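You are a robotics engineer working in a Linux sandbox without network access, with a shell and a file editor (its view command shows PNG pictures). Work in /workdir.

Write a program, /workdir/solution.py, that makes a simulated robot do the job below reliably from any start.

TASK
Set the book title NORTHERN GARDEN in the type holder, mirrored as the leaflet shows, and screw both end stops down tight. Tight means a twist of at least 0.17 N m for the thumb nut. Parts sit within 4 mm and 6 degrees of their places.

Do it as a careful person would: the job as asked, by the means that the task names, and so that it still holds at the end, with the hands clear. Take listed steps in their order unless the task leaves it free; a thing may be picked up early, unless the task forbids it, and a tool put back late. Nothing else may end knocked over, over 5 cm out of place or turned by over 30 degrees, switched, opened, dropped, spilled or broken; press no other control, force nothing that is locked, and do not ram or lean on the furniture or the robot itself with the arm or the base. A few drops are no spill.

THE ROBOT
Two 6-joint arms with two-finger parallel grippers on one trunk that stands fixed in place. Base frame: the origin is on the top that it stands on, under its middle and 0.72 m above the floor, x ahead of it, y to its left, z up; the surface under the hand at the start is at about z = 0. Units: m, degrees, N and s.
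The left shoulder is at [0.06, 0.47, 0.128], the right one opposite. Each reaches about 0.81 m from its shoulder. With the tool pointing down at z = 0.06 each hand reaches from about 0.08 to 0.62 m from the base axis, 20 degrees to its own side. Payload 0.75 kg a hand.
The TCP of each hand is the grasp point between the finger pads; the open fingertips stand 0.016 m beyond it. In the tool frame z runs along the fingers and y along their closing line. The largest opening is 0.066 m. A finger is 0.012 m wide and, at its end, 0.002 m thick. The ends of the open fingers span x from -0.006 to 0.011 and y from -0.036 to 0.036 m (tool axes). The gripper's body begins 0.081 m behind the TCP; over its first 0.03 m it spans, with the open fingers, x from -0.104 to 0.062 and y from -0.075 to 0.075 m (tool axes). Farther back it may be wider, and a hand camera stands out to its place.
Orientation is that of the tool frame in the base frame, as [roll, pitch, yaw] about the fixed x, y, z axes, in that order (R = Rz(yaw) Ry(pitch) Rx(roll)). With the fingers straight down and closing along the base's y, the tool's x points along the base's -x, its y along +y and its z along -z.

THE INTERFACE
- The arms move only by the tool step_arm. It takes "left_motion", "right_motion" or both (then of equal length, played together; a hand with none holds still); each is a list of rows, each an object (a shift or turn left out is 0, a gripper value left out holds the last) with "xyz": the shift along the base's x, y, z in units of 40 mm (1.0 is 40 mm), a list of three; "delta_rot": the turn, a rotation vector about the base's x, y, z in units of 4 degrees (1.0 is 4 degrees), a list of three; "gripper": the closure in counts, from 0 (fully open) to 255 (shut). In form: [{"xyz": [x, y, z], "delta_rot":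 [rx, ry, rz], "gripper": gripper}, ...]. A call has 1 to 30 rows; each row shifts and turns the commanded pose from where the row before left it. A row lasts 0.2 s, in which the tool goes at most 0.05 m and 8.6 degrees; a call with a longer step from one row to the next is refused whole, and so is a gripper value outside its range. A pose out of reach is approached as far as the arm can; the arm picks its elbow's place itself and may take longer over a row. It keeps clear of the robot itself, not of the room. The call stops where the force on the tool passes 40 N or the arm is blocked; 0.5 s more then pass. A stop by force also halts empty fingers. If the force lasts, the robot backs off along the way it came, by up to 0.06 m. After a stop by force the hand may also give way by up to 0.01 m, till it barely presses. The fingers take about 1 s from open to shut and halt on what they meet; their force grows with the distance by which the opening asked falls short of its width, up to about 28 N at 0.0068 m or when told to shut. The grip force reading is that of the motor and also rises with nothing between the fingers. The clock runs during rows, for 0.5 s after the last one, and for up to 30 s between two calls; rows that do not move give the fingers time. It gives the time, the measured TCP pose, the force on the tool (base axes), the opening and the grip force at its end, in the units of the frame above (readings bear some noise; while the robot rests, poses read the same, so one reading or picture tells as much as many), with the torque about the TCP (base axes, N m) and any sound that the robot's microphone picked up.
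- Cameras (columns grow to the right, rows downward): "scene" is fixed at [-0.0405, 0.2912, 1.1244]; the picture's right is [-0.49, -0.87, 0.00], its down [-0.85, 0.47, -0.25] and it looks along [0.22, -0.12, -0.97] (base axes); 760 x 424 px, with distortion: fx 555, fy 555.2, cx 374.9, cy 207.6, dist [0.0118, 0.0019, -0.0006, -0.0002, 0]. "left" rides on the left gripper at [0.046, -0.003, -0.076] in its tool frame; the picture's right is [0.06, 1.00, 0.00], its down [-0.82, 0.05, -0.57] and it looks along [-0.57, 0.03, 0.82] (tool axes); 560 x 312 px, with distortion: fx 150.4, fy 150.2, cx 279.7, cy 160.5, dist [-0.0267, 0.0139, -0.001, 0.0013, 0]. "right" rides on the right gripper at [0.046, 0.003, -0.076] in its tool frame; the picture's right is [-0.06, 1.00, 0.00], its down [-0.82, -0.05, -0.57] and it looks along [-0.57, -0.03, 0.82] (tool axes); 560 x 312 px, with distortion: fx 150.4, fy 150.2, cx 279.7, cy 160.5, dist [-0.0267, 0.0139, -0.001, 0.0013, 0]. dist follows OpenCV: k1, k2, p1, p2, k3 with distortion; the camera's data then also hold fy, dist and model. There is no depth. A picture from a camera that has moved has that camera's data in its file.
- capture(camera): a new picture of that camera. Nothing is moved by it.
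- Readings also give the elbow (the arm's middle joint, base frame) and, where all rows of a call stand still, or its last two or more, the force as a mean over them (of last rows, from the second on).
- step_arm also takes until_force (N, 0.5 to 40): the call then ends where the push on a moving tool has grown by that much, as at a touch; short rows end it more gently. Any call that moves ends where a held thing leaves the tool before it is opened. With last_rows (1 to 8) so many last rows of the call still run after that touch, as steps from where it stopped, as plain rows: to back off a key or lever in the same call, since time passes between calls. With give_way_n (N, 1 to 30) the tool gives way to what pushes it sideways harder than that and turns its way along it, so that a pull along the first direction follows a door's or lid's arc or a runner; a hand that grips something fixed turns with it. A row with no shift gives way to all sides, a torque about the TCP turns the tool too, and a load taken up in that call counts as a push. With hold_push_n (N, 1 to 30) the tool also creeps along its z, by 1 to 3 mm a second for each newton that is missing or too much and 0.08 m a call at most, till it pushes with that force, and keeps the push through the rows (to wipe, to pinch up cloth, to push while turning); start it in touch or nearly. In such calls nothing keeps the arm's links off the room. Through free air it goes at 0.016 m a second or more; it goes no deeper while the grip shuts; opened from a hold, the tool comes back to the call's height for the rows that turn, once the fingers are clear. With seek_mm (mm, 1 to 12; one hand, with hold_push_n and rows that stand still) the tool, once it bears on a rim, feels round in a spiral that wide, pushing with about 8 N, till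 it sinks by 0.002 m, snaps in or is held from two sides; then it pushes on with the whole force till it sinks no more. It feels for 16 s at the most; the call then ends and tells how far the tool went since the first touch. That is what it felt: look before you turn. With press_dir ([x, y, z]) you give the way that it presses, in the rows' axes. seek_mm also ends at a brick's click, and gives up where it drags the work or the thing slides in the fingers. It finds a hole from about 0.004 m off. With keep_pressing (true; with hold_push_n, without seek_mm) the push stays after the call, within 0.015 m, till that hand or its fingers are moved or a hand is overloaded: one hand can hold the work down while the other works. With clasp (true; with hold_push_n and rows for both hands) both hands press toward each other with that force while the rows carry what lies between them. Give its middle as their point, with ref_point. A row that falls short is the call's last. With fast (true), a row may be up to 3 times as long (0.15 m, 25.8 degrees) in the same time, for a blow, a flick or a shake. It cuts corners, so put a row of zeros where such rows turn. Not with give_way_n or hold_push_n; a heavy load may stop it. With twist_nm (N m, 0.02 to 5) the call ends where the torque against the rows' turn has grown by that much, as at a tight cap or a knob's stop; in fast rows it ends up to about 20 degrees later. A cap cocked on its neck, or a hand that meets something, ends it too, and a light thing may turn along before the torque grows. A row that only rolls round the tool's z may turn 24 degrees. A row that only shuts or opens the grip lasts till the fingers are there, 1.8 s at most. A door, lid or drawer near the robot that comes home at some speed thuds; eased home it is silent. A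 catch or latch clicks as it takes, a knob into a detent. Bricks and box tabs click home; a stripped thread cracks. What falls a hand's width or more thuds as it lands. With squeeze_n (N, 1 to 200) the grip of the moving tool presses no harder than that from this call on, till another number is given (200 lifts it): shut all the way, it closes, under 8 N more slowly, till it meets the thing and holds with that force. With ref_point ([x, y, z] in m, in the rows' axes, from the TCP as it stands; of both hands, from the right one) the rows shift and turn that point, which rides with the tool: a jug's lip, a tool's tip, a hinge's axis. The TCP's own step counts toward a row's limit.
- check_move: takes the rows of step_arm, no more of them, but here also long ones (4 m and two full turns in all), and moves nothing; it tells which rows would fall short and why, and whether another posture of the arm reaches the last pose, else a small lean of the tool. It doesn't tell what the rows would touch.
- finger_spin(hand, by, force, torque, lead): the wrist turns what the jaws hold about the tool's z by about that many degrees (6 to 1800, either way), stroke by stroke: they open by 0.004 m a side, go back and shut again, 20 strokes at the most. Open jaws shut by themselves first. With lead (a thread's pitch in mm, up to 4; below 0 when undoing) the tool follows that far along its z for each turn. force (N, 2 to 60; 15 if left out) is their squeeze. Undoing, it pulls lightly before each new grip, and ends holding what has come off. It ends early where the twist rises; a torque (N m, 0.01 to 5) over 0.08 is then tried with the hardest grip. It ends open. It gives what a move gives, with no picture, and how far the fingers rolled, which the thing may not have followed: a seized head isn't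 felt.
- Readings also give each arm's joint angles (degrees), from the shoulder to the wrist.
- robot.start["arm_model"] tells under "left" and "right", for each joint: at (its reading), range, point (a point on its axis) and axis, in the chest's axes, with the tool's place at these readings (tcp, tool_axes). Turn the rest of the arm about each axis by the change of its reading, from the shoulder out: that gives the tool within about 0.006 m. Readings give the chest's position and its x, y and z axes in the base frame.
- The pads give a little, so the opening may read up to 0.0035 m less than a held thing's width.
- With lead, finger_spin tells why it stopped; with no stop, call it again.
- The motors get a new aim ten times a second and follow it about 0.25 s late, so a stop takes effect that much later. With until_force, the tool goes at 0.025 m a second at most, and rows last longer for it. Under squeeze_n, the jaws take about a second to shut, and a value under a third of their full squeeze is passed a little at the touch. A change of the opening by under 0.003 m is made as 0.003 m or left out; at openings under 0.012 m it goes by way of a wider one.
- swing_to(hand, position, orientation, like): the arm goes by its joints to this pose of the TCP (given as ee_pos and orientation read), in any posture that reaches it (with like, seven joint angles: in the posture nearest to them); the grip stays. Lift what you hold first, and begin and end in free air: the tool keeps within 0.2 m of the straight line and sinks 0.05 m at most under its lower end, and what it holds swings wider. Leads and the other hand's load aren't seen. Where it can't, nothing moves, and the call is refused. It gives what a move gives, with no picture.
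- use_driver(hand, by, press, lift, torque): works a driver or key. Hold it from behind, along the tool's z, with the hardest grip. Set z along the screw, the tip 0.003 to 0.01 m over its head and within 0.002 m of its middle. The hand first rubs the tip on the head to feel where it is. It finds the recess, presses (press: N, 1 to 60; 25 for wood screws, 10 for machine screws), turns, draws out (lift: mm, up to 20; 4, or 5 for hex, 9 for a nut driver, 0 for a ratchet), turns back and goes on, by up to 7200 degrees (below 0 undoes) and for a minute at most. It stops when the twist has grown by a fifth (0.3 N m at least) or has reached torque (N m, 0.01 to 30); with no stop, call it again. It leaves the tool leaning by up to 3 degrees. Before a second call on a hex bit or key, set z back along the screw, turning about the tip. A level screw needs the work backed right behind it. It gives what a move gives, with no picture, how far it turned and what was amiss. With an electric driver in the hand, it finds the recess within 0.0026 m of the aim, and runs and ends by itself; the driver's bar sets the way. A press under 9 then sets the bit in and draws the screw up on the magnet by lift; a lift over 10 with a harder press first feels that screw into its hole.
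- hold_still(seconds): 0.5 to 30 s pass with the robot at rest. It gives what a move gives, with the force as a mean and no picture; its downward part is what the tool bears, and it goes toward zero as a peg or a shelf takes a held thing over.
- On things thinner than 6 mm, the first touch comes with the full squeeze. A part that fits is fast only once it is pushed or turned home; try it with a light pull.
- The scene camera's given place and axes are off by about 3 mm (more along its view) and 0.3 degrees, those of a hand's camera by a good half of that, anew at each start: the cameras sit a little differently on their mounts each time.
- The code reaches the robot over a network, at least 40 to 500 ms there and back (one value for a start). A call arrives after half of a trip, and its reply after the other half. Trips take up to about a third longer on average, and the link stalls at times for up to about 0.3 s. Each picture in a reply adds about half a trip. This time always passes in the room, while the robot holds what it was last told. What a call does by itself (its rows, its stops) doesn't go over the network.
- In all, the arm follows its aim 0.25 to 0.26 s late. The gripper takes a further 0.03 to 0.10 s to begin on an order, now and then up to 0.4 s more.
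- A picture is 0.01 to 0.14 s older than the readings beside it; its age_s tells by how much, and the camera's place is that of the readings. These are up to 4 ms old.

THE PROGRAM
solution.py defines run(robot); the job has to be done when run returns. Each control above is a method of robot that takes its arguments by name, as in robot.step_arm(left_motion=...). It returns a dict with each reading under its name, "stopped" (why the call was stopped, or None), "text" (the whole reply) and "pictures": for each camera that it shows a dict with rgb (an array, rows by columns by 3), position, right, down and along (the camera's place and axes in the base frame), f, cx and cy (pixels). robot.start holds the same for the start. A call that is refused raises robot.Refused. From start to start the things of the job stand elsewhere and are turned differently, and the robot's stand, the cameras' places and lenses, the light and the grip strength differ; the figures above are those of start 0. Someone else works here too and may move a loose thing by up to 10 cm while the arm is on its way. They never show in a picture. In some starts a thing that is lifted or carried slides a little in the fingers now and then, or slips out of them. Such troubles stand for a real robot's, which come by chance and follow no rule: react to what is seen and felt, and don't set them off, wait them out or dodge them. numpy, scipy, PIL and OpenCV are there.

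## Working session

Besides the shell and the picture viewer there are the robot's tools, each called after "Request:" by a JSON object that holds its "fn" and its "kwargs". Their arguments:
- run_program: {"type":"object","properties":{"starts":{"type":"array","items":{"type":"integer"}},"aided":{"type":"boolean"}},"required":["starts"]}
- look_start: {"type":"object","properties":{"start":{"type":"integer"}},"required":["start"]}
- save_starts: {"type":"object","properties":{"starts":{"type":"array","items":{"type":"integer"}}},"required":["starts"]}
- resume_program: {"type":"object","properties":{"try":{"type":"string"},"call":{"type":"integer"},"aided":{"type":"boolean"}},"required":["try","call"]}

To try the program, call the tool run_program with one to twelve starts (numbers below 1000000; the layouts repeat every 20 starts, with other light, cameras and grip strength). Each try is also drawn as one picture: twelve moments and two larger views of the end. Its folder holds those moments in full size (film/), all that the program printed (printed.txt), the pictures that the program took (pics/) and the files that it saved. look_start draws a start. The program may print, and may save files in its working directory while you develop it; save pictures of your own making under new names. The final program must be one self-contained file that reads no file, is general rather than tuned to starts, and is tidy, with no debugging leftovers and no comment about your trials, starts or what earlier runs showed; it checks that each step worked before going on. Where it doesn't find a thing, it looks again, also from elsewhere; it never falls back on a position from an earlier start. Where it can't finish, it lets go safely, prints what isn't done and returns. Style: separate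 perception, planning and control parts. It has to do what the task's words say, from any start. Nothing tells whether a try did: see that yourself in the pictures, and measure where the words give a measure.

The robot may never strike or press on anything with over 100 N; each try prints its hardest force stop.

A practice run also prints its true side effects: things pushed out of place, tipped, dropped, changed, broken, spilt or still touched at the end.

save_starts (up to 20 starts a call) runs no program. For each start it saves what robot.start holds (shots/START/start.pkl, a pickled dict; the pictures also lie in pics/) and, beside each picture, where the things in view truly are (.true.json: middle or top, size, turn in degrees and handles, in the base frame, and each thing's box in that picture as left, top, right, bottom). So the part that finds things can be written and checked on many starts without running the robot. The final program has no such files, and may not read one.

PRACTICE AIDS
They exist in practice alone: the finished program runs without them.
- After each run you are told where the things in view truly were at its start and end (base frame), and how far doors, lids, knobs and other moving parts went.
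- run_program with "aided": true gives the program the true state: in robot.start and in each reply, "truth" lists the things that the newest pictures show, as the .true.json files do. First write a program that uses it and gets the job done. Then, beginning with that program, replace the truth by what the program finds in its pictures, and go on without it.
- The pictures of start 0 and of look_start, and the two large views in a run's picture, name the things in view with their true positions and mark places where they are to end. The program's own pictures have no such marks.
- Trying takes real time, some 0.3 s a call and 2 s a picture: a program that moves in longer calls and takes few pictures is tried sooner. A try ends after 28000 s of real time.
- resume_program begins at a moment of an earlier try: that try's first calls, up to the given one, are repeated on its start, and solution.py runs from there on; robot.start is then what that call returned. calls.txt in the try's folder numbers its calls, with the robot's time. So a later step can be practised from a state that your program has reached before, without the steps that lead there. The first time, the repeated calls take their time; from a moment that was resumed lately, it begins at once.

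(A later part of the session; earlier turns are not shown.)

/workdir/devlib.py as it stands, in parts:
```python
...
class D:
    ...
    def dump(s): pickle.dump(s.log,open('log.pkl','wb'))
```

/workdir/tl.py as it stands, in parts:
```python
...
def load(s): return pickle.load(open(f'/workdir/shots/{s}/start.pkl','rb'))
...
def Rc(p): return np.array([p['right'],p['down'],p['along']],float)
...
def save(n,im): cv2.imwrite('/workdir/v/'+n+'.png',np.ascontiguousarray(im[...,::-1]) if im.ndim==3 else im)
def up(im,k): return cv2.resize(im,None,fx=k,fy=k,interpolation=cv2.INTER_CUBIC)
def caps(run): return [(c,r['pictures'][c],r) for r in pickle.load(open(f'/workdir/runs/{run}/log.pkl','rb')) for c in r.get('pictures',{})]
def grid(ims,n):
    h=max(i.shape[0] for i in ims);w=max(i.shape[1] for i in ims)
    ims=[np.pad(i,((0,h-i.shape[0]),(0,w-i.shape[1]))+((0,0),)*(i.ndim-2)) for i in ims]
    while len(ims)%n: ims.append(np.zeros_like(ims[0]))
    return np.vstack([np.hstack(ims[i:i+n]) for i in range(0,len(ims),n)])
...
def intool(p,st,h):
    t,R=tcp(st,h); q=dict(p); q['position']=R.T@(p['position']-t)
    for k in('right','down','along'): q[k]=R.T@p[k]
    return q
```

Request:
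{"fn": "run_program", "kwargs": {"starts": [0]}}

```text
start 0: the program ran to its end; ended at 168 s after 207 calls; force stops 0; side effects: none; picture: runs/006_start0/film.png
truly, at the start (base frame, m): type holder middle [0.22, 0.015, 0.024], turned -90.0 degrees; brass letter middle [0.175, 0.2, 0.02], turned -90.0 degrees; brass letter middle [0.175, -0.22, 0.02], turned -90.0 degrees; brass letter middle [0.175, 0.35, 0.02], turned -90.0 degrees; brass letter middle [0.175, -0.17, 0.02], turned -90.0 degrees; brass letter middle [0.175, -0.32, 0.02], turned -90.0 degrees; brass letter middle [0.305, 0.25, 0.02], turned -90.0 degrees; brass letter middle [0.24, 0.3, 0.02], turned -90.0 degrees; brass letter middle [0.24, 0.35, 0.02], turned -90.0 degrees; blank spacer middle [0.24, 0.2, 0.018], turned -90.0 degrees; brass letter middle [0.175, -0.27, 0.02], turned -90.0 degrees; brass letter middle [0.305, 0.2, 0.02], turned -90.0 degrees; brass letter middle [0.305, -0.22, 0.02], turned -90.0 degrees; brass letter middle [0.24, -0.17, 0.02], turned -90.0 degrees; brass letter middle [0.24, -0.27, 0.02], turned -90.0 degrees; brass letter middle [0.24, -0.32, 0.02], turned -90.0 degrees
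truly, at the end (base frame, m): type holder middle [0.22, 0.015, 0.024], turned -90.0 degrees; brass letter middle [0.175, 0.2, 0.02], turned -90.0 degrees; brass letter middle [0.175, -0.22, 0.02], turned -90.0 degrees; brass letter middle [0.175, 0.35, 0.02], turned -90.0 degrees; brass letter middle [0.175, -0.17, 0.02], turned -90.0 degrees; brass letter middle [0.175, -0.32, 0.02], turned -90.0 degrees; brass letter middle [0.305, 0.25, 0.02], turned -90.0 degrees; brass letter middle [0.24, 0.3, 0.02], turned -90.0 degrees; brass letter middle [0.24, 0.35, 0.02], turned -90.0 degrees; blank spacer middle [0.24, 0.2, 0.018], turned -90.0 degrees; brass letter middle [0.175, -0.27, 0.02], turned -90.0 degrees; brass letter middle [0.305, 0.2, 0.02], turned -90.0 degrees; brass letter middle [0.305, -0.22, 0.02], turned -90.0 degrees; brass letter middle [0.24, -0.17, 0.02], turned -90.0 degrees; brass letter middle [0.24, -0.27, 0.02], turned -90.0 degrees; brass letter middle [0.24, -0.32, 0.02], turned -90.0 degrees
go left [0.25 0.36 0.22] err mm [0.3 0.9 2.4] deg [-0.1  0.4  0.2] None [3.8, -3.1, 1.4] []
go right [ 0.22 -0.03  0.11] err mm [ 2.4 -2.3  8.8] deg [ 0.4  1.2 -0.5] None [0.3, 1.2, 1.6] []
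```

```bash
cd /workdir; python3 - <<'E'
from tl import *
np.set_printoptions(precision=1,suppress=True,linewidth=170)
o=pickle.load(open('runs/006_start0/out.pkl','rb'))
for i,(tag,p,R,s) in enumerate(o):
    if i>66 and i%3: continue
    print(tag,s['time'],(p-o[0][1])*1e3,(np.array(s['right_ee_pos'])-o[0][1])*1e3,s['right_orientation'],np.array(s['right_joint angles'])[[0,1,3,4,5,6]],s['right_ft_force'])
for c,p,r in caps('006_start0')[:4]: print(list(p['position']),list(p['along']))
E
```

```text
arrive 6.9 [0. 0. 0.] [ 2.4 -2.3  8.8] [178.8, 0.4, -90.5] [ 69.1  23.3  78.5   1.3  78.2 -20.8] [0.3, 1.2, 1.6]
hold 8.2 [0. 0. 0.] [ 1.  -2.5  6.8] [178.8, 0.3, -90.3] [ 69.3  23.4  78.8   1.2  78.1 -20.8] [0.4, 1.4, 2.1]
hold 9.3 [0. 0. 0.] [ 0.9 -2.6  6.5] [178.8, 0.2, -90.3] [ 69.3  23.4  78.8   1.2  78.1 -20.8] [0.0, 1.7, 1.9]
hold 10.3 [0. 0. 0.] [ 0.8 -2.5  6.2] [178.8, 0.2, -90.3] [ 69.3  23.4  78.8   1.2  78.  -20.8] [0.9, 0.1, 1.9]
hold 11.9 [0. 0. 0.] [ 0.7 -2.6  5.8] [178.8, 0.1, -90.3] [ 69.3  23.4  78.9   1.2  78.  -20.8] [1.2, 0.1, 1.0]
hold 13.5 [0. 0. 0.] [ 0.7 -2.7  5.4] [178.7, 0.1, -90.2] [ 69.3  23.5  78.9   1.2  78.  -20.8] [0.7, 0.0, 1.6]
hold 16.0 [0. 0. 0.] [ 0.6 -2.8  4.9] [178.7, 0.0, -90.2] [ 69.3  23.5  79.    1.2  78.  -20.8] [-0.7, 0.0, 1.3]
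hold 18.6 [0. 0. 0.] [ 0.6 -3.   4.5] [178.7, 0.0, -90.2] [ 69.3  23.5  79.    1.2  78.  -20.8] [0.3, -0.4, 1.1]
hold 24.2 [0. 0. 0.] [ 0.3 -3.3  3.6] [178.7, -0.1, -90.2] [ 69.3  23.6  79.1   1.2  77.9 -20.8] [-0.6, 0.1, 0.8]
hold 34.7 [0. 0. 0.] [ 0.2 -3.2  2.8] [178.7, -0.2, -90.2] [ 69.4  23.7  79.1   1.2  77.9 -20.8] [0.1, -0.8, 0.7]
s2 35.7 [ 0.  0. -1.] [ 0.2 -3.2  2.7] [178.7, -0.2, -90.1] [ 69.4  23.7  79.1   1.2  77.9 -20.8] [-1.1, 0.0, 0.9]
s2 36.5 [ 0.  0. -2.] [ 0.4 -2.8  2.6] [178.7, -0.1, -90.1] [ 69.4  23.7  79.1   1.2  77.7 -20.8] [-0.8, -0.5, 1.6]
s2 37.3 [ 0.  0. -3.] [ 0.7 -1.9  2.5] [178.8, 0.1, -90.1] [ 69.4  23.7  79.1   1.2  77.5 -20.8] [0.5, 1.1, 1.4]
s2 38.0 [ 0.  0. -4.] [ 0.9 -1.9  1.6] [178.8, 0.2, -90.1] [ 69.4  23.7  79.3   1.2  77.3 -20.8] [0.4, 0.8, 1.1]
s2 38.8 [ 0.  0. -5.] [ 1.  -1.7  1.3] [178.9, 0.3, -90.1] [ 69.4  23.7  79.3   1.2  77.1 -20.8] [0.0, 1.6, 1.9]
s2 39.6 [ 0.  0. -6.] [ 1.  -1.5  1. ] [178.9, 0.4, -90.1] [ 69.4  23.7  79.4   1.2  77.  -20.8] [0.4, 1.1, 2.1]
s2 40.3 [ 0.  0. -7.] [ 0.7 -1.9 -0.3] [178.9, 0.3, -90.1] [ 69.4  23.8  79.6   1.2  76.8 -20.8] [1.1, 0.4, 2.6]
s2 41.2 [ 0.  0. -8.] [ 0.8 -1.7 -0.8] [178.9, 0.3, -90.1] [ 69.4  23.8  79.7   1.2  76.6 -20.8] [0.6, 0.8, 2.4]
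s2 42.0 [ 0.  0. -9.] [ 0.7 -1.6 -1.2] [178.9, 0.3, -90.1] [ 69.4  23.8  79.7   1.2  76.6 -20.8] [0.3, -0.2, 1.4]
s2 42.8 [  0.   0. -10.] [ 1.  -1.5 -2.3] [178.9, 0.4, -90.1] [ 69.4  23.8  79.8   1.2  76.4 -20.8] [0.0, 1.2, 1.5]
s2 43.6 [  0.   0. -11.] [ 0.9 -1.6 -2.5] [178.9, 0.4, -90.1] [ 69.4  23.8  79.8   1.2  76.4 -20.8] [1.4, 1.1, 1.0]
s2 44.4 [  0.   0. -12.] [ 0.4 -2.1 -4.3] [178.9, 0.3, -90.1] [ 69.4  23.9  80.2   1.2  76.1 -20.8] [0.2, 1.4, 1.5]
s2 45.1 [  0.   0. -13.] [ 0.2 -1.2 -4.6] [178.9, 0.4, -90.1] [ 69.4  23.9  80.2   1.2  75.9 -20.8] [0.2, 0.5, 1.3]
s2 45.9 [  0.   0. -14.] [ 0.2 -1.8 -6.2] [178.9, 0.4, -90.1] [ 69.4  23.9  80.5   1.2  75.7 -20.8] [0.8, 2.2, 2.3]
s2 46.9 [  0.   0. -13.] [-0.2 -2.5 -7.1] [178.9, 0.2, -90.1] [ 69.4  24.   80.6   1.2  75.7 -20.8] [0.4, 1.4, 2.0]
s2 47.7 [  0.   0. -12.] [-0.6 -2.4 -7.3] [178.9, 0.2, -90.0] [ 69.5  24.   80.6   1.2  75.7 -20.8] [-0.2, -0.9, 0.8]
s2 48.4 [  0.   0. -11.] [-0.7 -2.4 -7.4] [178.9, 0.2, -90.0] [ 69.5  24.   80.6   1.2  75.7 -20.8] [-0.1, -1.8, 0.4]
s2 49.2 [  0.   0. -10.] [-0.9 -2.8 -7.5] [178.8, 0.1, -90.0] [ 69.5  24.   80.6   1.2  75.8 -20.8] [-0.6, -1.5, 0.3]
s2 50.0 [ 0.  0. -9.] [-1.4 -3.6 -7.5] [178.7, -0.2, -90.0] [ 69.5  24.   80.6   1.2  76.1 -20.8] [-1.2, -4.4, -1.1]
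s2 50.8 [ 0.  0. -8.] [-1.6 -4.1 -7.1] [178.6, -0.4, -90.0] [ 69.5  24.   80.5   1.2  76.4 -20.8] [-1.7, -4.2, -0.9]
s2 51.5 [ 0.  0. -7.] [-1.1 -3.5 -5.9] [178.7, -0.3, -90.0] [ 69.5  24.   80.3   1.2  76.5 -20.8] [-2.2, -5.5, -1.9]
s2 52.4 [ 0.  0. -6.] [-1.  -2.6 -3.9] [178.7, -0.2, -90.0] [ 69.5  24.   79.9   1.2  76.8 -20.8] [-1.9, -5.8, -1.8]
s2 53.2 [ 0.  0. -5.] [-1.1 -2.7 -3.8] [178.7, -0.3, -90.0] [ 69.5  24.   79.8   1.2  76.9 -20.8] [-1.1, -5.3, -1.5]
s2 53.9 [ 0.  0. -4.] [-1.  -2.8 -3.5] [178.6, -0.3, -90.0] [ 69.5  24.   79.7   1.2  77.1 -20.8] [-1.0, -5.5, -1.9]
s2 54.7 [ 0.  0. -3.] [-1.  -2.8 -3.3] [178.6, -0.4, -90.0] [ 69.5  24.   79.7   1.2  77.1 -20.8] [-2.0, -4.3, -1.7]
s2 55.5 [ 0.  0. -2.] [-1.1 -3.1 -3. ] [178.6, -0.5, -90.0] [ 69.5  24.1  79.6   1.2  77.3 -20.8] [-2.2, -5.3, -2.2]
s2 56.2 [ 0.  0. -1.] [-1.  -3.  -2.6] [178.6, -0.5, -90.0] [ 69.5  24.1  79.6   1.2  77.3 -20.8] [-1.8, -3.8, -0.9]
s2 57.0 [0. 0. 0.] [-1.2 -3.4 -2.2] [178.5, -0.6, -90.0] [ 69.5  24.1  79.5   1.2  77.6 -20.8] [-1.1, -4.1, -2.3]
s2 57.9 [0. 0. 1.] [-1.2 -3.9 -2.2] [178.5, -0.7, -90.0] [ 69.5  24.1  79.5   1.2  77.8 -20.8] [-0.6, -3.9, -2.4]
s2 58.6 [0. 0. 2.] [-1.1 -3.5 -0.4] [178.5, -0.7, -90.0] [ 69.5  24.1  79.1   1.2  78.1 -20.8] [-1.6, -3.7, -1.0]
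s2 59.4 [0. 0. 3.] [-1.3 -3.9  0. ] [178.4, -0.9, -89.9] [ 69.5  24.1  79.1   1.2  78.3 -20.8] [-1.0, -3.0, -2.2]
s2 60.2 [0. 0. 4.] [-1.3 -3.8  0.2] [178.5, -0.8, -89.9] [ 69.5  24.1  79.    1.2  78.3 -20.8] [-1.0, -3.4, -1.4]
s2 60.9 [0. 0. 5.] [-1.  -3.2  2.2] [178.5, -0.8, -89.9] [ 69.5  24.1  78.6   1.2  78.6 -20.8] [-2.1, -3.7, -2.0]
s2 61.7 [0. 0. 6.] [-1.  -3.1  2.4] [178.5, -0.7, -89.9] [ 69.5  24.   78.6   1.2  78.6 -20.8] [-2.2, -3.8, -1.7]
s2 62.5 [0. 0. 7.] [-1.1 -3.1  2.9] [178.5, -0.8, -89.9] [ 69.5  24.   78.5   1.2  78.8 -20.8] [-0.7, -2.9, -2.2]
s2 63.4 [0. 0. 8.] [-1.3 -3.3  3.7] [178.4, -0.9, -89.9] [ 69.5  24.   78.3   1.2  79.1 -20.8] [-2.0, -2.6, -2.9]
s2 64.1 [0. 0. 9.] [-1.3 -3.4  4. ] [178.4, -0.9, -89.9] [ 69.5  24.   78.3   1.2  79.1 -20.8] [-0.5, -3.8, -2.0]
s2 64.9 [ 0.  0. 10.] [-1.4 -3.5  5.6] [178.4, -1.1, -89.9] [ 69.5  24.   78.    1.2  79.5 -20.8] [-1.5, -3.0, -2.3]
s2 65.6 [ 0.  0. 11.] [-1.5 -3.1  6.8] [178.4, -1.0, -89.9] [ 69.5  24.   77.8   1.2  79.7 -20.8] [-2.3, -4.6, -1.9]
s2 66.4 [ 0.  0. 12.] [-1.4 -3.   7.1] [178.4, -1.0, -89.9] [ 69.5  24.   77.7   1.2  79.7 -20.8] [0.0, -2.9, -1.7]
s2 67.2 [ 0.  0. 13.] [-1.4 -3.4  7.3] [178.4, -1.1, -89.9] [ 69.5  24.   77.7   1.2  80.  -20.8] [-0.8, -3.0, -3.1]
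s2 68.0 [ 0.  0. 14.] [-1.4 -3.4  7.5] [178.4, -1.1, -89.9] [ 69.5  24.   77.6   1.2  80.  -20.8] [-1.2, -2.3, -2.2]
s2 68.8 [ 0.  0. 13.] [-1.2 -2.7  8.4] [178.4, -1.0, -89.9] [ 69.5  24.   77.5   1.2  80.  -20.8] [-1.1, -2.6, -2.0]
s2 69.6 [ 0.  0. 12.] [-1.1 -2.7  8.6] [178.4, -1.0, -89.9] [ 69.5  24.   77.5   1.2  80.  -20.8] [0.1, 0.5, -0.3]
s2 70.4 [ 0.  0. 11.] [-1.  -2.4  8.7] [178.4, -0.9, -89.9] [ 69.5  24.   77.5   1.2  80.  -20.8] [0.7, 1.0, 1.1]
s2 71.2 [ 0.  0. 10.] [-0.4 -2.3  8.8] [178.5, -0.8, -89.9] [ 69.5  24.   77.5   1.2  79.8 -20.8] [-0.1, 0.7, 0.4]
s2 71.9 [0. 0. 9.] [-0.4 -1.8  8.5] [178.5, -0.6, -90.0] [ 69.5  24.   77.5   1.2  79.7 -20.8] [1.2, 1.7, 0.8]
s2 72.7 [0. 0. 8.] [-0.3 -1.7  8.5] [178.6, -0.6, -90.0] [ 69.5  24.   77.5   1.2  79.6 -20.8] [0.6, 3.4, 0.2]
s2 73.5 [0. 0. 7.] [-0.4 -1.4  7.5] [178.6, -0.5, -90.0] [ 69.5  24.   77.7   1.2  79.3 -20.8] [1.9, 4.0, 1.5]
s2 74.3 [0. 0. 6.] [-0.4 -1.2  7.3] [178.6, -0.4, -90.0] [ 69.5  24.   77.8   1.2  79.2 -20.8] [0.2, 0.5, 1.4]
s2 75.1 [0. 0. 5.] [-0.4 -1.2  6.3] [178.6, -0.4, -90.0] [ 69.5  24.   77.9   1.2  79.  -20.8] [1.1, 3.1, 1.7]
s2 75.9 [0. 0. 4.] [-0.4 -1.   5.9] [178.7, -0.3, -90.0] [ 69.5  24.   78.    1.1  78.8 -20.8] [1.3, 4.0, 1.6]
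s2 76.7 [0. 0. 3.] [-0.2 -1.2  5.2] [178.7, -0.3, -90.0] [ 69.5  24.   78.2   1.1  78.6 -20.8] [0.7, 3.0, 1.5]
s2 77.4 [0. 0. 2.] [-0.2 -1.1  4.8] [178.7, -0.2, -90.0] [ 69.5  24.   78.2   1.1  78.5 -20.8] [2.1, 3.1, 0.6]
s2 78.2 [0. 0. 1.] [-0.2 -1.2  4.7] [178.7, -0.2, -90.0] [ 69.5  24.   78.3   1.1  78.5 -20.8] [0.8, 2.7, 1.7]
s2 79.0 [0. 0. 0.] [-0.5 -1.6  2.2] [178.7, -0.3, -90.0] [ 69.5  24.   78.8   1.1  78.  -20.8] [1.1, 2.5, 2.5]
s1 79.8 [ 0. -1.  0.] [-0.6 -1.9  1.7] [178.7, -0.3, -90.0] [ 69.5  24.   78.9   1.1  78.  -20.8] [1.4, 1.8, 0.5]
s1 82.2 [ 0. -4.  0.] [-1.3 -4.8 -2.5] [178.5, -0.8, -90.0] [ 69.5  23.9  79.7   1.1  77.7 -20.8] [1.6, 4.9, 2.1]
s1 84.5 [ 0. -7.  0.] [-1.  -8.6 -6.8] [178.3, -1.4, -90.0] [ 69.3  23.9  80.7   1.1  77.3 -21. ] [2.2, 7.2, 0.5]
s1 86.9 [  0. -10.   0.] [ -1.4 -11.7 -10.2] [178.2, -1.7, -90.0] [ 69.2  23.7  81.6   1.1  77.  -21.1] [2.1, 6.6, 0.1]
s1 89.2 [  0. -13.   0.] [ -1.6 -14.6 -10.3] [178.1, -1.7, -90.0] [ 69.1  23.2  82.5   1.1  76.6 -21.2] [2.6, 7.9, 0.6]
s1 91.6 [  0. -12.   0.] [ -1.2 -15.1  -9.2] [178.2, -1.6, -90.0] [ 69.   23.   82.6   1.1  76.6 -21.3] [1.8, 4.5, -1.2]
s1 93.9 [ 0. -9.  0.] [ -0.4 -13.5  -6.6] [178.3, -1.2, -90.0] [ 69.   23.   82.1   1.1  76.7 -21.3] [-1.4, -2.4, -2.7]
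s1 96.3 [ 0. -6.  0.] [ -1.  -10.9  -3.9] [178.5, -0.8, -90.0] [ 69.2  22.9  81.6   1.1  76.8 -21.1] [-0.9, -4.2, -2.0]
s1 98.7 [ 0. -3.  0.] [ 0.5 -7.2  2.4] [178.7, -0.2, -90.0] [ 69.2  22.9  80.4   1.1  77.3 -21.1] [-1.7, -6.0, -1.7]
s1 101.0 [0. 0. 0.] [ 0.4 -3.6  3.6] [178.8, 0.0, -90.0] [ 69.3  23.4  79.4   1.1  77.7 -20.9] [-1.6, -6.1, -1.5]
s1 103.4 [0. 3. 0.] [ 1.  -1.1  4.7] [178.8, 0.0, -90.0] [ 69.4  23.9  78.4   1.1  78.2 -20.9] [-1.3, -5.5, -1.6]
s1 105.7 [0. 6. 0.] [0.7 1.7 4.1] [178.8, 0.0, -90.0] [ 69.5  24.4  77.7   1.1  78.4 -20.8] [-2.1, -5.5, -0.3]
s1 108.1 [0. 9. 0.] [-0.2  5.4  4.5] [178.8, 0.1, -90.0] [ 69.8  24.9  76.7   1.1  78.7 -20.5] [-2.0, -6.8, -0.3]
s1 110.4 [ 0. 12.  0.] [0.6 8.1 4.6] [178.8, 0.1, -90.0] [ 69.8  25.5  75.7   1.1  79.1 -20.5] [-2.3, -7.2, -2.3]
s1 112.8 [ 0. 13.  0.] [-0.1  9.6  4.5] [178.8, 0.1, -90.0] [ 69.9  25.8  75.4   1.1  79.2 -20.3] [-0.9, -4.4, -0.8]
s1 115.1 [ 0. 10.  0.] [-0.2  9.4  4.1] [178.8, 0.0, -90.0] [ 69.9  25.8  75.4   1.1  79.2 -20.3] [0.4, 1.6, 1.2]
s1 117.6 [0. 7. 0.] [-1.5  5.1 -2.8] [178.5, -0.8, -90.0] [ 69.9  25.8  76.8   1.1  78.8 -20.3] [0.0, 2.8, -0.4]
s1 120.1 [0. 4. 0.] [-1.6  3.1 -5.2] [178.4, -1.1, -90.0] [ 69.9  25.8  77.3   1.1  78.5 -20.4] [1.5, 6.4, 1.2]
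s1 122.4 [0. 1. 0.] [ -1.9  -0.8 -10.4] [178.2, -1.7, -90.0] [ 69.7  25.7  78.5   1.1  78.2 -20.6] [2.9, 8.2, 0.1]
s0 124.8 [-2.  0.  0.] [ -2.   -2.5 -11.9] [178.1, -1.7, -90.0] [ 69.7  25.4  79.1   1.1  77.7 -20.6] [2.7, 8.1, 0.0]
s0 127.2 [-5.  0.  0.] [ -4.6  -2.7 -10.7] [178.2, -1.7, -90.0] [ 70.   25.2  79.4   1.1  77.7 -20.4] [3.0, 6.4, 0.0]
s0 129.6 [-8.  0.  0.] [ -7.3  -2.4 -10. ] [178.2, -1.6, -90.0] [ 70.3  25.   79.5   1.1  77.7 -20. ] [3.3, 7.5, -0.7]
s0 131.9 [-11.   0.   0.] [-10.1  -2.   -9.6] [178.2, -1.7, -90.0] [ 70.6  24.9  79.7   1.1  77.7 -19.7] [2.4, 5.3, -0.4]
s0 134.2 [-14.   0.   0.] [-12.6  -1.4 -10.4] [178.2, -1.7, -90.0] [ 71.   24.8  79.9   1.1  77.5 -19.3] [2.6, 6.1, -1.3]
s0 136.6 [-11.   0.   0.] [-12.5  -1.9 -10.1] [178.3, -1.6, -90.0] [ 70.9  24.7  80.    1.1  77.5 -19.4] [0.8, 3.4, -0.8]
s0 138.9 [-8.  0.  0.] [-9.8 -2.8 -9.3] [178.3, -1.5, -90.0] [ 70.6  24.6  80.    1.1  77.5 -19.7] [0.8, 2.2, -0.9]
s0 141.3 [-5.  0.  0.] [-8.  -3.3 -8.8] [178.3, -1.5, -90.0] [ 70.3  24.6  79.9   1.1  77.5 -20. ] [0.3, 1.4, -2.7]
s0 143.6 [-2.  0.  0.] [-3.9 -3.8 -7.2] [178.3, -1.3, -90.0] [ 69.8  24.5  79.7   1.1  77.6 -20.5] [-2.3, -2.3, -2.5]
s0 146.0 [1. 0. 0.] [-0.2 -3.2 -3.9] [178.4, -1.0, -90.0] [ 69.4  24.5  79.1   1.1  77.9 -20.8] [-0.3, -2.8, -1.4]
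s0 148.3 [4. 0. 0.] [ 2.7 -2.8 -2. ] [178.5, -0.7, -90.0] [ 69.1  24.5  78.7   1.1  78.  -21.1] [-0.9, -3.7, -2.4]
s0 150.7 [7. 0. 0.] [ 5.  -3.1 -1. ] [178.5, -0.6, -90.0] [ 68.8  24.5  78.5   1.1  78.1 -21.4] [-1.3, -2.1, -1.8]
s0 153.1 [10.  0.  0.] [ 7.5 -3.2  0.1] [178.6, -0.4, -90.0] [ 68.6  24.5  78.3   1.1  78.1 -21.7] [-2.5, -4.1, -1.9]
s0 155.4 [13.  0.  0.] [ 9.8 -2.3  2.1] [178.7, -0.2, -90.0] [ 68.3  24.5  77.9   1.1  78.3 -22. ] [-2.3, -5.1, -1.4]
s0 157.9 [12.  0.  0.] [11.7 -2.2  3.7] [178.7, -0.1, -90.0] [ 68.1  24.6  77.5   1.1  78.5 -22.2] [-0.9, -1.7, -0.6]
s0 160.3 [9. 0. 0.] [ 9.6 -1.4  3.5] [178.7, -0.1, -90.0] [ 68.4  24.6  77.5   1.1  78.5 -22. ] [0.7, 0.4, -0.3]
s0 162.7 [6. 0. 0.] [ 7.5 -2.2  1.6] [178.6, -0.4, -90.0] [ 68.6  24.6  77.9   1.1  78.4 -21.7] [1.6, 3.6, 1.6]
s0 165.0 [3. 0. 0.] [ 4.1 -1.5  0.4] [178.6, -0.5, -90.0] [ 69.   24.6  78.1   1.1  78.3 -21.3] [2.0, 3.2, 0.9]
s0 167.3 [0. 0. 0.] [ 1.2 -1.7 -1.3] [178.5, -0.7, -90.0] [ 69.3  24.6  78.5   1.1  78.2 -20.9] [1.3, 4.3, 1.3]
[np.float64(0.2208), np.float64(-0.0782), np.float64(0.1943)] [np.float64(0.0214), np.float64(0.5795), np.float64(-0.8147)]
[np.float64(0.2205), np.float64(-0.0779), np.float64(0.1941)] [np.float64(0.0212), np.float64(0.5795), np.float64(-0.8147)]
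[np.float64(0.2193), np.float64(-0.0786), np.float64(0.1891)] [np.float64(0.0177), np.float64(0.571), np.float64(-0.8208)]
[np.float64(0.2193), np.float64(-0.0786), np.float64(0.1891)] [np.float64(0.0177), np.float64(0.571), np.float64(-0.8208)]
```

```bash
cd /workdir; fc-list 2>/dev/null | head; find / -name "*.ttf" -o -name "*.otf" 2>/dev/null | head; cat > geo.py <<'E'
from tl import *
from scipy.ndimage import map_coordinates
from scipy.optimize import least_squares
import scipy.sparse as sp
np.set_printoptions(precision=2,suppress=True,linewidth=170)
G0=dict(zb=16,zf=32,bx=42.5,by=77,c1=9.3,c2=31.5,e=68.6,sx=20.5,sy=113,zs=38,sr=3,lz=30,ll=21,
 dx=-39,dy1=103,dy2=89,dr=4.5,
 pw=20,pl=-9,pt=6,u0=25,u1=33,n1=42,nz=25,st=40,hr=4.5,s1x=328,s1y=110,s2x=328,s2y=36,
 n1x=328,n1y=-45,n2x=328,n2y=-95,nr=13,nh=20,nhr=3,pw2=20,pw3=20)
LET={'N':[(175,200),(240,350),(240,-320)],'O':[(175,-220)],'R':[(175,350),(240,300),(305,-220)],'T':[(175,-170)],'H':[(175,-320)],'E':[(305,250),(240,-270)],'G':[(175,-270)],'A':[(305,200)],'D':[(240,-170)],'_':[(240,200),(175,300)],'B':[(240,250)],'C':[(175,250)],'P':[(240,-220)],'F':[(305,-170)]}
for k,w in dict(N=18,O=19,R=17,T=16,H=17,E=15,G=18,A=19,D=18,_=16,B=17,C=18,P=16,F=15).items(): G0['w'+k]=w
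G0['spz']=28
def model(g,things='hlsn'):
    B=[];Cy=[];E=[]
    def box(lo,hi,sel=None):
        lo=np.array(lo,float);hi=np.array(hi,float);B.append((lo,hi))
        x=(lo[0],hi[0]);y=(lo[1],hi[1])
        if sel is None or 't' in sel:
            for a in x: E.append(((a,y[0],hi[2]),(a,y[1],hi[2])))
            for b in y: E.append(((x[0],b,hi[2]),(x[1],b,hi[2])))
        if sel is None or 'b' in sel:
            for a in x: E.append(((a,y[0],lo[2]),(a,y[1],lo[2])))
            for b in y: E.append(((x[0],b,lo[2]),(x[1],b,lo[2])))
        if sel is None or 'v' in sel:
            for a in x:
                for b in y: E.append(((a,b,lo[2]),(a,b,hi[2])))
    def circ(c,r,n=16):
        r=r*(1+ (np.pi/n)**2/3)
        P=[(c[0]+r*np.cos(t),c[1]+r*np.sin(t),c[2]) for t in np.linspace(0,2*np.pi,n+1)]
        E.extend(zip(P[:-1],P[1:]))
    X,Y=220,15
    if 'h' in things:
        box((X-50,Y-135,8),(X+50,Y+135,g['zb']),'t')
        box((X-g['bx'],Y-g['by'],g['zb']),(X+g['bx'],Y+g['by'],g['zf']))
        for a,b in ((-g['bx'],-g['c2']),(-g['c1'],g['c1']),(g['c2'],g['bx'])): box((X+a,Y-g['by'],g['zf']),(X+b,Y+g['by'],40))
        box((X-g['c2'],Y+g['e'],g['zf']),(X-g['c1'],Y+g['by'],40),'tb'); box((X+g['c1'],Y-g['by'],g['zf']),(X+g['c2'],Y-g['e'],40),'tb')
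        for k in('dy1','dy2'): circ((X+g['dx'],Y+g[k],g['zb']),g['dr'],8)
    if 'l' in things:
        for k,ps in LET.items():
            for x,y in ps: box((x-g['ll']/2,y-g['w'+k]/2,8),(x+g['ll']/2,y+g['w'+k]/2,g['spz'] if k=='_' else g['lz']))
    for n in '12':
        if 's' in things or 's'+n in things.upper().lower() and False or (n=='1' and 'S' in things):
            x,y=g['s'+n+'x'],g['s'+n+'y']
            box((x-g['pw']/2,y-g['u0'],8),(x+g['pw']/2,y-g['pl'],8+g['pt']))
            box((x-g['pw2']/2,y-g['u1'],8),(x+g['pw2']/2,y-g['u0'],g['st']))
            box((x-g['pw3']/2,y-g['n1'],g['nz']),(x+g['pw3']/2,y-g['u1'],g['st']))
            circ((x,y,8+g['pt']),g['hr'],10)
        if 'n' in things:
            x,y=g['n'+n+'x'],g['n'+n+'y']; circ((x,y,g['nh']),g['nr']); circ((x,y,g['nh']),g['nhr'],8)
            r=g['nr']*.8; B.append((np.array([x-r,y-r,8]),np.array([x+r,y+r,g['nh']-.5])))
    return np.array(B)/1e3,np.array(E,float)/1e3
def cam(p,x):
    q=dict(p); R=Rot.from_rotvec(x[3:]).as_matrix(); q['position']=p['position']+x[:3]
    for k in('right','down','along'): q[k]=R@p[k]
    return q
def fproj(p,X):
    c=(X-p['position'])@Rc(p).T; z=np.maximum(c[:,2],1e-3); x=c[:,0]/z;y=c[:,1]/z; k1,k2,p1,p2,k3=p['dist']; r2=x*x+y*y; s=1+r2*(k1+r2*k2)
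    return np.c_[p['cx']+p['f']*(x*s+2*p1*x*y+p2*(r2+2*x*x)),p['cy']+p['fy']*(y*s+p1*(r2+2*y*y)+2*p2*x*y)]
def hidden(o,P,B,eps=4e-4):
    d=(P-o)[:,None,:]; d=np.where(abs(d)<1e-9,1e-9,d)
    a=(B[None,:,0]+1e-5-o)/d;b=(B[None,:,1]-1e-5-o)/d
    t0=np.minimum(a,b).max(2);t1=np.maximum(a,b).min(2)
    L=np.linalg.norm(d,axis=2)
    return ((np.minimum(t1,1)-np.maximum(t0,0))*L>eps).any(1)
def fmask(h,p,st):
    q=intool(p,st,h); w=st[h+'_grip_width']/2; m=np.zeros(p['rgb'].shape[:2],'u1')
    for s in(-1,1):
        P=np.array([(9,-1,19),(-3,-1,19),(9,4,19),(-3,4,19),(29,5,-48),(29,30,-48),(-30,7,-55),(-30,30,-55),(25,7,-65),(25,30,-65)])/1e3
        P[:,1]=s*(P[:,1]+w); uv=np.clip(fproj(q,P),-2000,2000)
        cv2.fillConvexPoly(m,cv2.convexHull(uv.astype('i4')),1)
    m[235:]=1
    return cv2.dilate(m,np.ones((7,7),'u1'))
def samples(p,B,E,mask,step=3):
    a=fproj(p,E[:,0]);b=fproj(p,E[:,1]); n=np.clip(np.linalg.norm(a-b,axis=1)/step,1,80).astype(int)
    i=np.repeat(np.arange(len(E)),n); t=np.concatenate([(np.arange(k)+.5)/k for k in n])
    P=E[i,0]+t[:,None]*(E[i,1]-E[i,0]); uv=fproj(p,P); H,W=mask.shape
    c=(P-p['position'])@Rc(p).T
    ok=(uv[:,0]>4)&(uv[:,0]<W-5)&(uv[:,1]>4)&(uv[:,1]<H-5)&(c[:,2]>.02)&(c[:,2]<.25)&(abs(c[:,0])<2*c[:,2])
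    i,t,P,uv=i[ok],t[ok],P[ok],uv[ok]
    ok=(mask[uv[:,1].astype(int),uv[:,0].astype(int)]==0)&~hidden(p['position'],P,B)
    i,t,P,uv=i[ok],t[ok],P[ok],uv[ok]
    T=fproj(p,P+1e-3*(E[i,1]-E[i,0]))-uv; T/=np.linalg.norm(T,axis=1)[:,None]+1e-12
    return i,t,uv,np.c_[-T[:,1],T[:,0]]
def prep(rgb,s=.6):
    return cv2.GaussianBlur(np.sqrt(rgb.astype('f4')/255)*255,(0,0),s)
def prof(I,uv,N,r,ds=.5):
    o=np.arange(-r-ds,r+ds*1.01,ds); T=np.c_[N[:,1],-N[:,0]]; acc=0
    for k in(-1.2,0,1.2):
        Q=((uv+k*T)[:,None]+o[None,:,None]*N[:,None]).astype('f4'); acc=acc+cv2.remap(I,Q[...,0],Q[...,1],cv2.INTER_CUBIC,borderMode=cv2.BORDER_REPLICATE)/3
    g=np.linalg.norm(acc[:,2:]-acc[:,:-2],axis=2)/(2*ds)
    return o[1:-1],g
def match(I,uv,N,r):
    o,g=prof(I,uv,N,r+.5); pk=(g[:,1:-1]>=g[:,:-2])&(g[:,1:-1]>g[:,2:])
    sc=np.where(pk,np.minimum(g[:,1:-1],25)*np.exp(-.5*(o[1:-1]/(.7*r))**2),0); k=sc.argmax(1)+1; a=np.arange(len(uv))
    d=o[k]+.25*(g[a,k-1]-g[a,k+1])/np.minimum(g[a,k-1]-2*g[a,k]+g[a,k+1],-1e-6)
    w=np.where(sc.max(1)>0,np.clip((g[a,k]-3)/9,0,1),0)
    return uv+np.clip(d,-r,r)[:,None]*N,w
def fitcam(p,x,B,E,mask,rs=(6,4,3,2,1.5,1.5)):
    I=prep(p['rgb'])
    for r in rs:
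        i,t,uv,N=samples(cam(p,x),B,E,mask); M,w=match(I,uv,N,r); P=E[i,0]+t[:,None]*(E[i,1]-E[i,0])
        x=least_squares(lambda x:((fproj(cam(p,x),P)-M)*N).sum(1)*np.sqrt(w),x,x_scale=[1e-3]*3+[.01]*3,loss='cauchy',f_scale=r/4,max_nfev=8).x
    e=((fproj(cam(p,x),P)-M)*N).sum(1)
    return x,(w*np.exp(-e*e/.5)).mean(),(i,t,M,N,w)
def overlay(p,x,B,E,mask,k=3):
    im=up((255*(p['rgb']/255.)**.7).astype('u1'),k); i,t,uv,N=samples(cam(p,x),B,E,mask)
    for u in uv: cv2.circle(im,tuple(int(round(v)) for v in (u+.5)*k-.5),1,(255,0,0),-1)
    return im
E
cat > cal1.py <<'E'
from geo import *
import sys
C=caps('004_start0')[12:]+caps('005_start0'); n0=7
B,E=model(G0,'hl'); out=[]; rng=np.random.default_rng(0)
last={'right':np.r_[-.001,.005,.007,np.radians([1.2,.4,-1.4])],'left':np.zeros(6)}
for k,(h,p,r) in enumerate(C):
    if k-n0 in list(range(28,34))+list(range(55,60)): continue
    m=fmask(h,p,r['state']); best=None
    for tr in range(25):
        x0=last[h]+(tr>0)*rng.normal(size=6)*([.005]*3+[.025]*3)
        try: x,s,_=fitcam(p,x0,B,E,m,rs=(8,5,3,2,1.5))
        except Exception as e: continue
        if best is None or s>best[1]: best=(x,s)
        if best[1]>.42 and tr>=1: break
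    x,s=best
    if s>.35: last[h]=x
    print(k,h,np.array(r['state'][h+'_ee_pos'])*1e3,r['state'][h+'_orientation'][2],x[:3]*1e3,np.degrees(x[3:]),round(s,2),tr,flush=True); out.append((k,x,s))
pickle.dump(out,open('cal1.pkl','wb'))
E
time python3 cal1.py
```

```text
0 left [297.7 273.7 223.5] -179.7 [2.23 2.45 2.99] [-1.17 -0.77 -1.38] 0.35 24
1 right [238.7  11.7 121.8] -179.9 [-2.25  5.79  5.31] [ 0.63 -0.15 -1.47] 0.59 1
2 right [238.7  12.8  80.9] 180.0 [-2.98  6.18  5.36] [ 0.68 -0.4  -1.39] 0.6 1
3 right [237.3 -81.5  68. ] 180.0 [-1.46  7.22  4.77] [ 0.59 -0.09 -1.36] 0.6 1
4 right [324.7 -53.6  61.9] 180.0 [4.8  9.92 2.59] [-0.77  3.1  -1.28] 0.62 1
5 right [329.   44.3  60.8] -180.0 [6.23 8.19 2.49] [-0.2  4.2 -1.4] 0.63 1
6 right [ 218.8 -222.2   70.7] -179.9 [1.33 5.78 3.94] [ 0.72  0.39 -0.98] 0.44 7
7 right [ 239.7 -249.8  163. ] 179.9 [-2.79  7.64  4.09] [-0.06 -0.83 -1.61] 0.6 1
8 right [ 239.3 -252.4  100.1] 179.9 [-1.14  6.76  3.61] [ 0.37 -0.41 -1.39] 0.55 1
9 right [259.2  10.2 163.3] -180.0 [-3.55  4.85  4.99] [ 0.66 -0.59 -1.54] 0.55 1
10 right [277.3  13.2 107.7] -180.0 [-3.61  6.09  5.16] [ 0.59 -0.55 -1.47] 0.6 1
11 right [ 237.6 -301.2   79.9] -90.0 [-0.94  3.88  4.92] [-0.19  0.55 -1.07] 0.57 1
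12 right [ 172.9 -229.    81.7] -89.9 [-1.97  1.49  4.94] [ 1.21  0.9  -1.09] 0.54 1
13 right [235.6 -90.1  89.8] -89.8 [-8.56  0.97  2.36] [ 1.44 -1.52 -1.23] 0.64 1
14 right [237.6 -19.   77.4] -89.9 [-9.68  2.17  4.25] [ 1.12 -1.9  -1.36] 0.71 1
15 right [199.3  48.8  76. ] -89.9 [-5.99  2.28  4.72] [ 1.01 -0.11 -1.33] 0.66 1
16 right [199.7  96.6  81.2] -89.9 [-6.39  0.59  5.64] [ 0.94  0.04 -1.52] 0.62 1
17 right [315.4   2.5  53.8] -89.9 [-6.88 -1.76  0.51] [ 1.75  0.14 -2.4 ] 0.48 1
18 right [317.3 -89.3  55. ] -89.9 [-6.16  0.23  6.08] [ 1.59 -1.51 -1.53] 0.61 1
19 right [ 238.7 -327.2   74.3] 90.5 [-3.82 -1.48  8.35] [ 2.53 -2.8  -0.2 ] 0.54 8
20 right [ 173.9 -252.6   77.6] 90.0 [-4.48  0.52  3.98] [ 1.91 -2.79 -1.02] 0.47 1
21 right [ 239.1 -115.4   85.7] 90.0 [-0.14  4.78  4.87] [ 0.1  -0.77 -1.27] 0.65 1
22 right [240.8 -48.3  76. ] 90.0 [-2.05  4.79  5.42] [ 0.14 -1.28 -1.19] 0.6 1
23 right [199.8  23.4  75. ] 90.0 [5.54 1.83 8.47] [ 1.11  2.41 -0.94] 0.55 1
24 right [199.7  92.3  83.9] 90.0 [3.16 1.11 7.72] [ 0.86  1.6  -1.36] 0.54 1
25 right [316.1  -1.7  53. ] 90.0 [10.51 12.46 14.63] [ 1.53  1.29 -1.72] 0.43 1
26 right [317.4 -90.   56.6] 89.9 [ 1.18 15.74  6.98] [-0.75 -1.04 -0.63] 0.4 24
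27 right [331.3  -2.7  99.7] 179.6 [-22.13   1.84   1.98] [ 1.11 -8.18 -1.36] 0.49 1
28 right [369.2 -13.1  35.5] -179.0 [-34.81 -17.03   2.29] [  2.94 -12.81  -0.98] 0.07 24
29 right [367.  -91.8  40.5] -178.8 [ 1.79 -2.46 -1.52] [-2.74  1.27 -4.06] 0.48 1
30 right [299.5   5.2  79.4] -179.2 [-11.13 -20.13 -20.16] [ -0.57 -14.5   -2.73] 0.4 24
31 right [298.2 -99.8  69.4] -178.5 [-10.97 -13.57 -16.6 ] [ -0.67 -15.    -1.95] 0.2 24
32 right [208.3 -32.6  75.4] -90.0 [  0.64 -24.74 -35.11] [  1.82 -11.19  -1.38] 0.24 24
33 right [316.5   9.5  73.4] -90.4 [  0.88 -14.95 -11.55] [ -1.13 -14.04   1.4 ] 0.6 1
34 right [239.9  65.4  71.3] -90.2 [  6.55 -23.41 -28.55] [ 1.95 -9.62 -1.05] 0.39 24
41 left [238.3 255.2 163. ] -180.0 [-1.16 -2.71  5.06] [-0.08  0.55 -3.6 ] 0.49 11
42 left [240.4 251.3  97.7] 180.0 [-3.56  1.02  3.65] [-0.92 -0.27 -3.54] 0.58 1
43 left [260.4  19.7 158.1] 180.0 [-5.01  2.24  2.3 ] [-1.07 -0.01 -3.95] 0.57 1
44 left [278.6  16.4 104.5] -179.9 [-5.6   2.51  2.89] [-1.21 -0.47 -3.89] 0.64 1
45 left [240.4 299.5  75.5] -90.5 [-5.25 -1.5   5.41] [-1.54 -0.28 -3.49] 0.59 1
46 left [172.7 224.1  78.6] -89.9 [-4.72 -0.68  6.02] [-1.73  0.88 -3.67] 0.63 1
47 left [237.6 117.7  86.4] -89.9 [-5.95 -3.02  3.27] [-0.83  0.21 -3.61] 0.64 1
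48 left [240.7  49.6  76.2] -90.0 [-10.    -2.52   4.52] [-0.94 -1.58 -3.69] 0.65 1
49 left [200.5 -19.2  74.1] -90.0 [-5.84 -3.07  1.91] [-0.61  0.57 -3.78] 0.61 1
50 left [202.2 -90.5  80.9] -90.0 [-3.08 -0.18  3.6 ] [-1.37  1.82 -4.11] 0.59 1
51 left [316.4  33.7  57. ] -89.9 [-5.31 -4.14  5.48] [-1.19 -0.18 -3.66] 0.69 1
52 left [319.7 -55.2  70.1] -90.0 [-5.64 -3.95  8.84] [-1.37 -0.49 -4.16] 0.55 1
53 left [240.  302.4  76.2] 90.2 [-3.91 -5.3  24.44] [ 0.85 -1.96 -3.3 ] 0.43 1
54 left [173.8 229.2  78.6] 90.2 [ 0.43 -0.33  3.01] [-0.97  0.32 -3.57] 0.56 8
55 left [237.5 123.1  85. ] 90.2 [-2.19 -0.28  2.14] [-1.09 -0.73 -3.5 ] 0.58 1
56 left [239.   52.1  74.7] 90.1 [-5.88 -0.5   3.43] [-0.72 -2.49 -3.61] 0.58 1
57 left [200.5 -19.5  72.5] 90.0 [-0.07 -0.67  0.17] [-1.06  0.36 -3.62] 0.59 1
58 left [201.2 -90.7  82. ] 90.0 [ 0.54  1.22 -0.11] [-1.33  0.6  -3.97] 0.59 1
59 left [318.2  33.6  57.2] 90.2 [-0.65 -0.83  4.64] [-0.8  -0.84 -3.86] 0.66 1
60 left [319.1 -53.8  65.8] 90.0 [ 0.89 -4.   11.75] [-2.27 -1.33 -4.36] 0.6 1
61 left [333.5 -49.1  70.4] 104.5 [-2.72  2.89  0.33] [-5.8  -1.19 -0.96] 0.43 6
real	0m28.688s
user	0m27.978s
sys	0m0.699s
```

```bash
cd /workdir; cat > cal2.py <<'E'
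from geo import *
C=caps('004_start0')[12:]+caps('005_start0')
o=pickle.load(open('cal1.pkl','rb')); X={k:x for k,x,s in o}
ims=[]
B,E=model(G0,'hlsn')
for k in (1,4,13,15,23,27,56,33):
    h,p,r=C[k]; ims.append(overlay(p,X[k],B,E,fmask(h,p,r['state']),2.4)[:480,150:1150])
save('a',grid(ims,2))
E
python3 cal2.py
```

```text
(no output)
```

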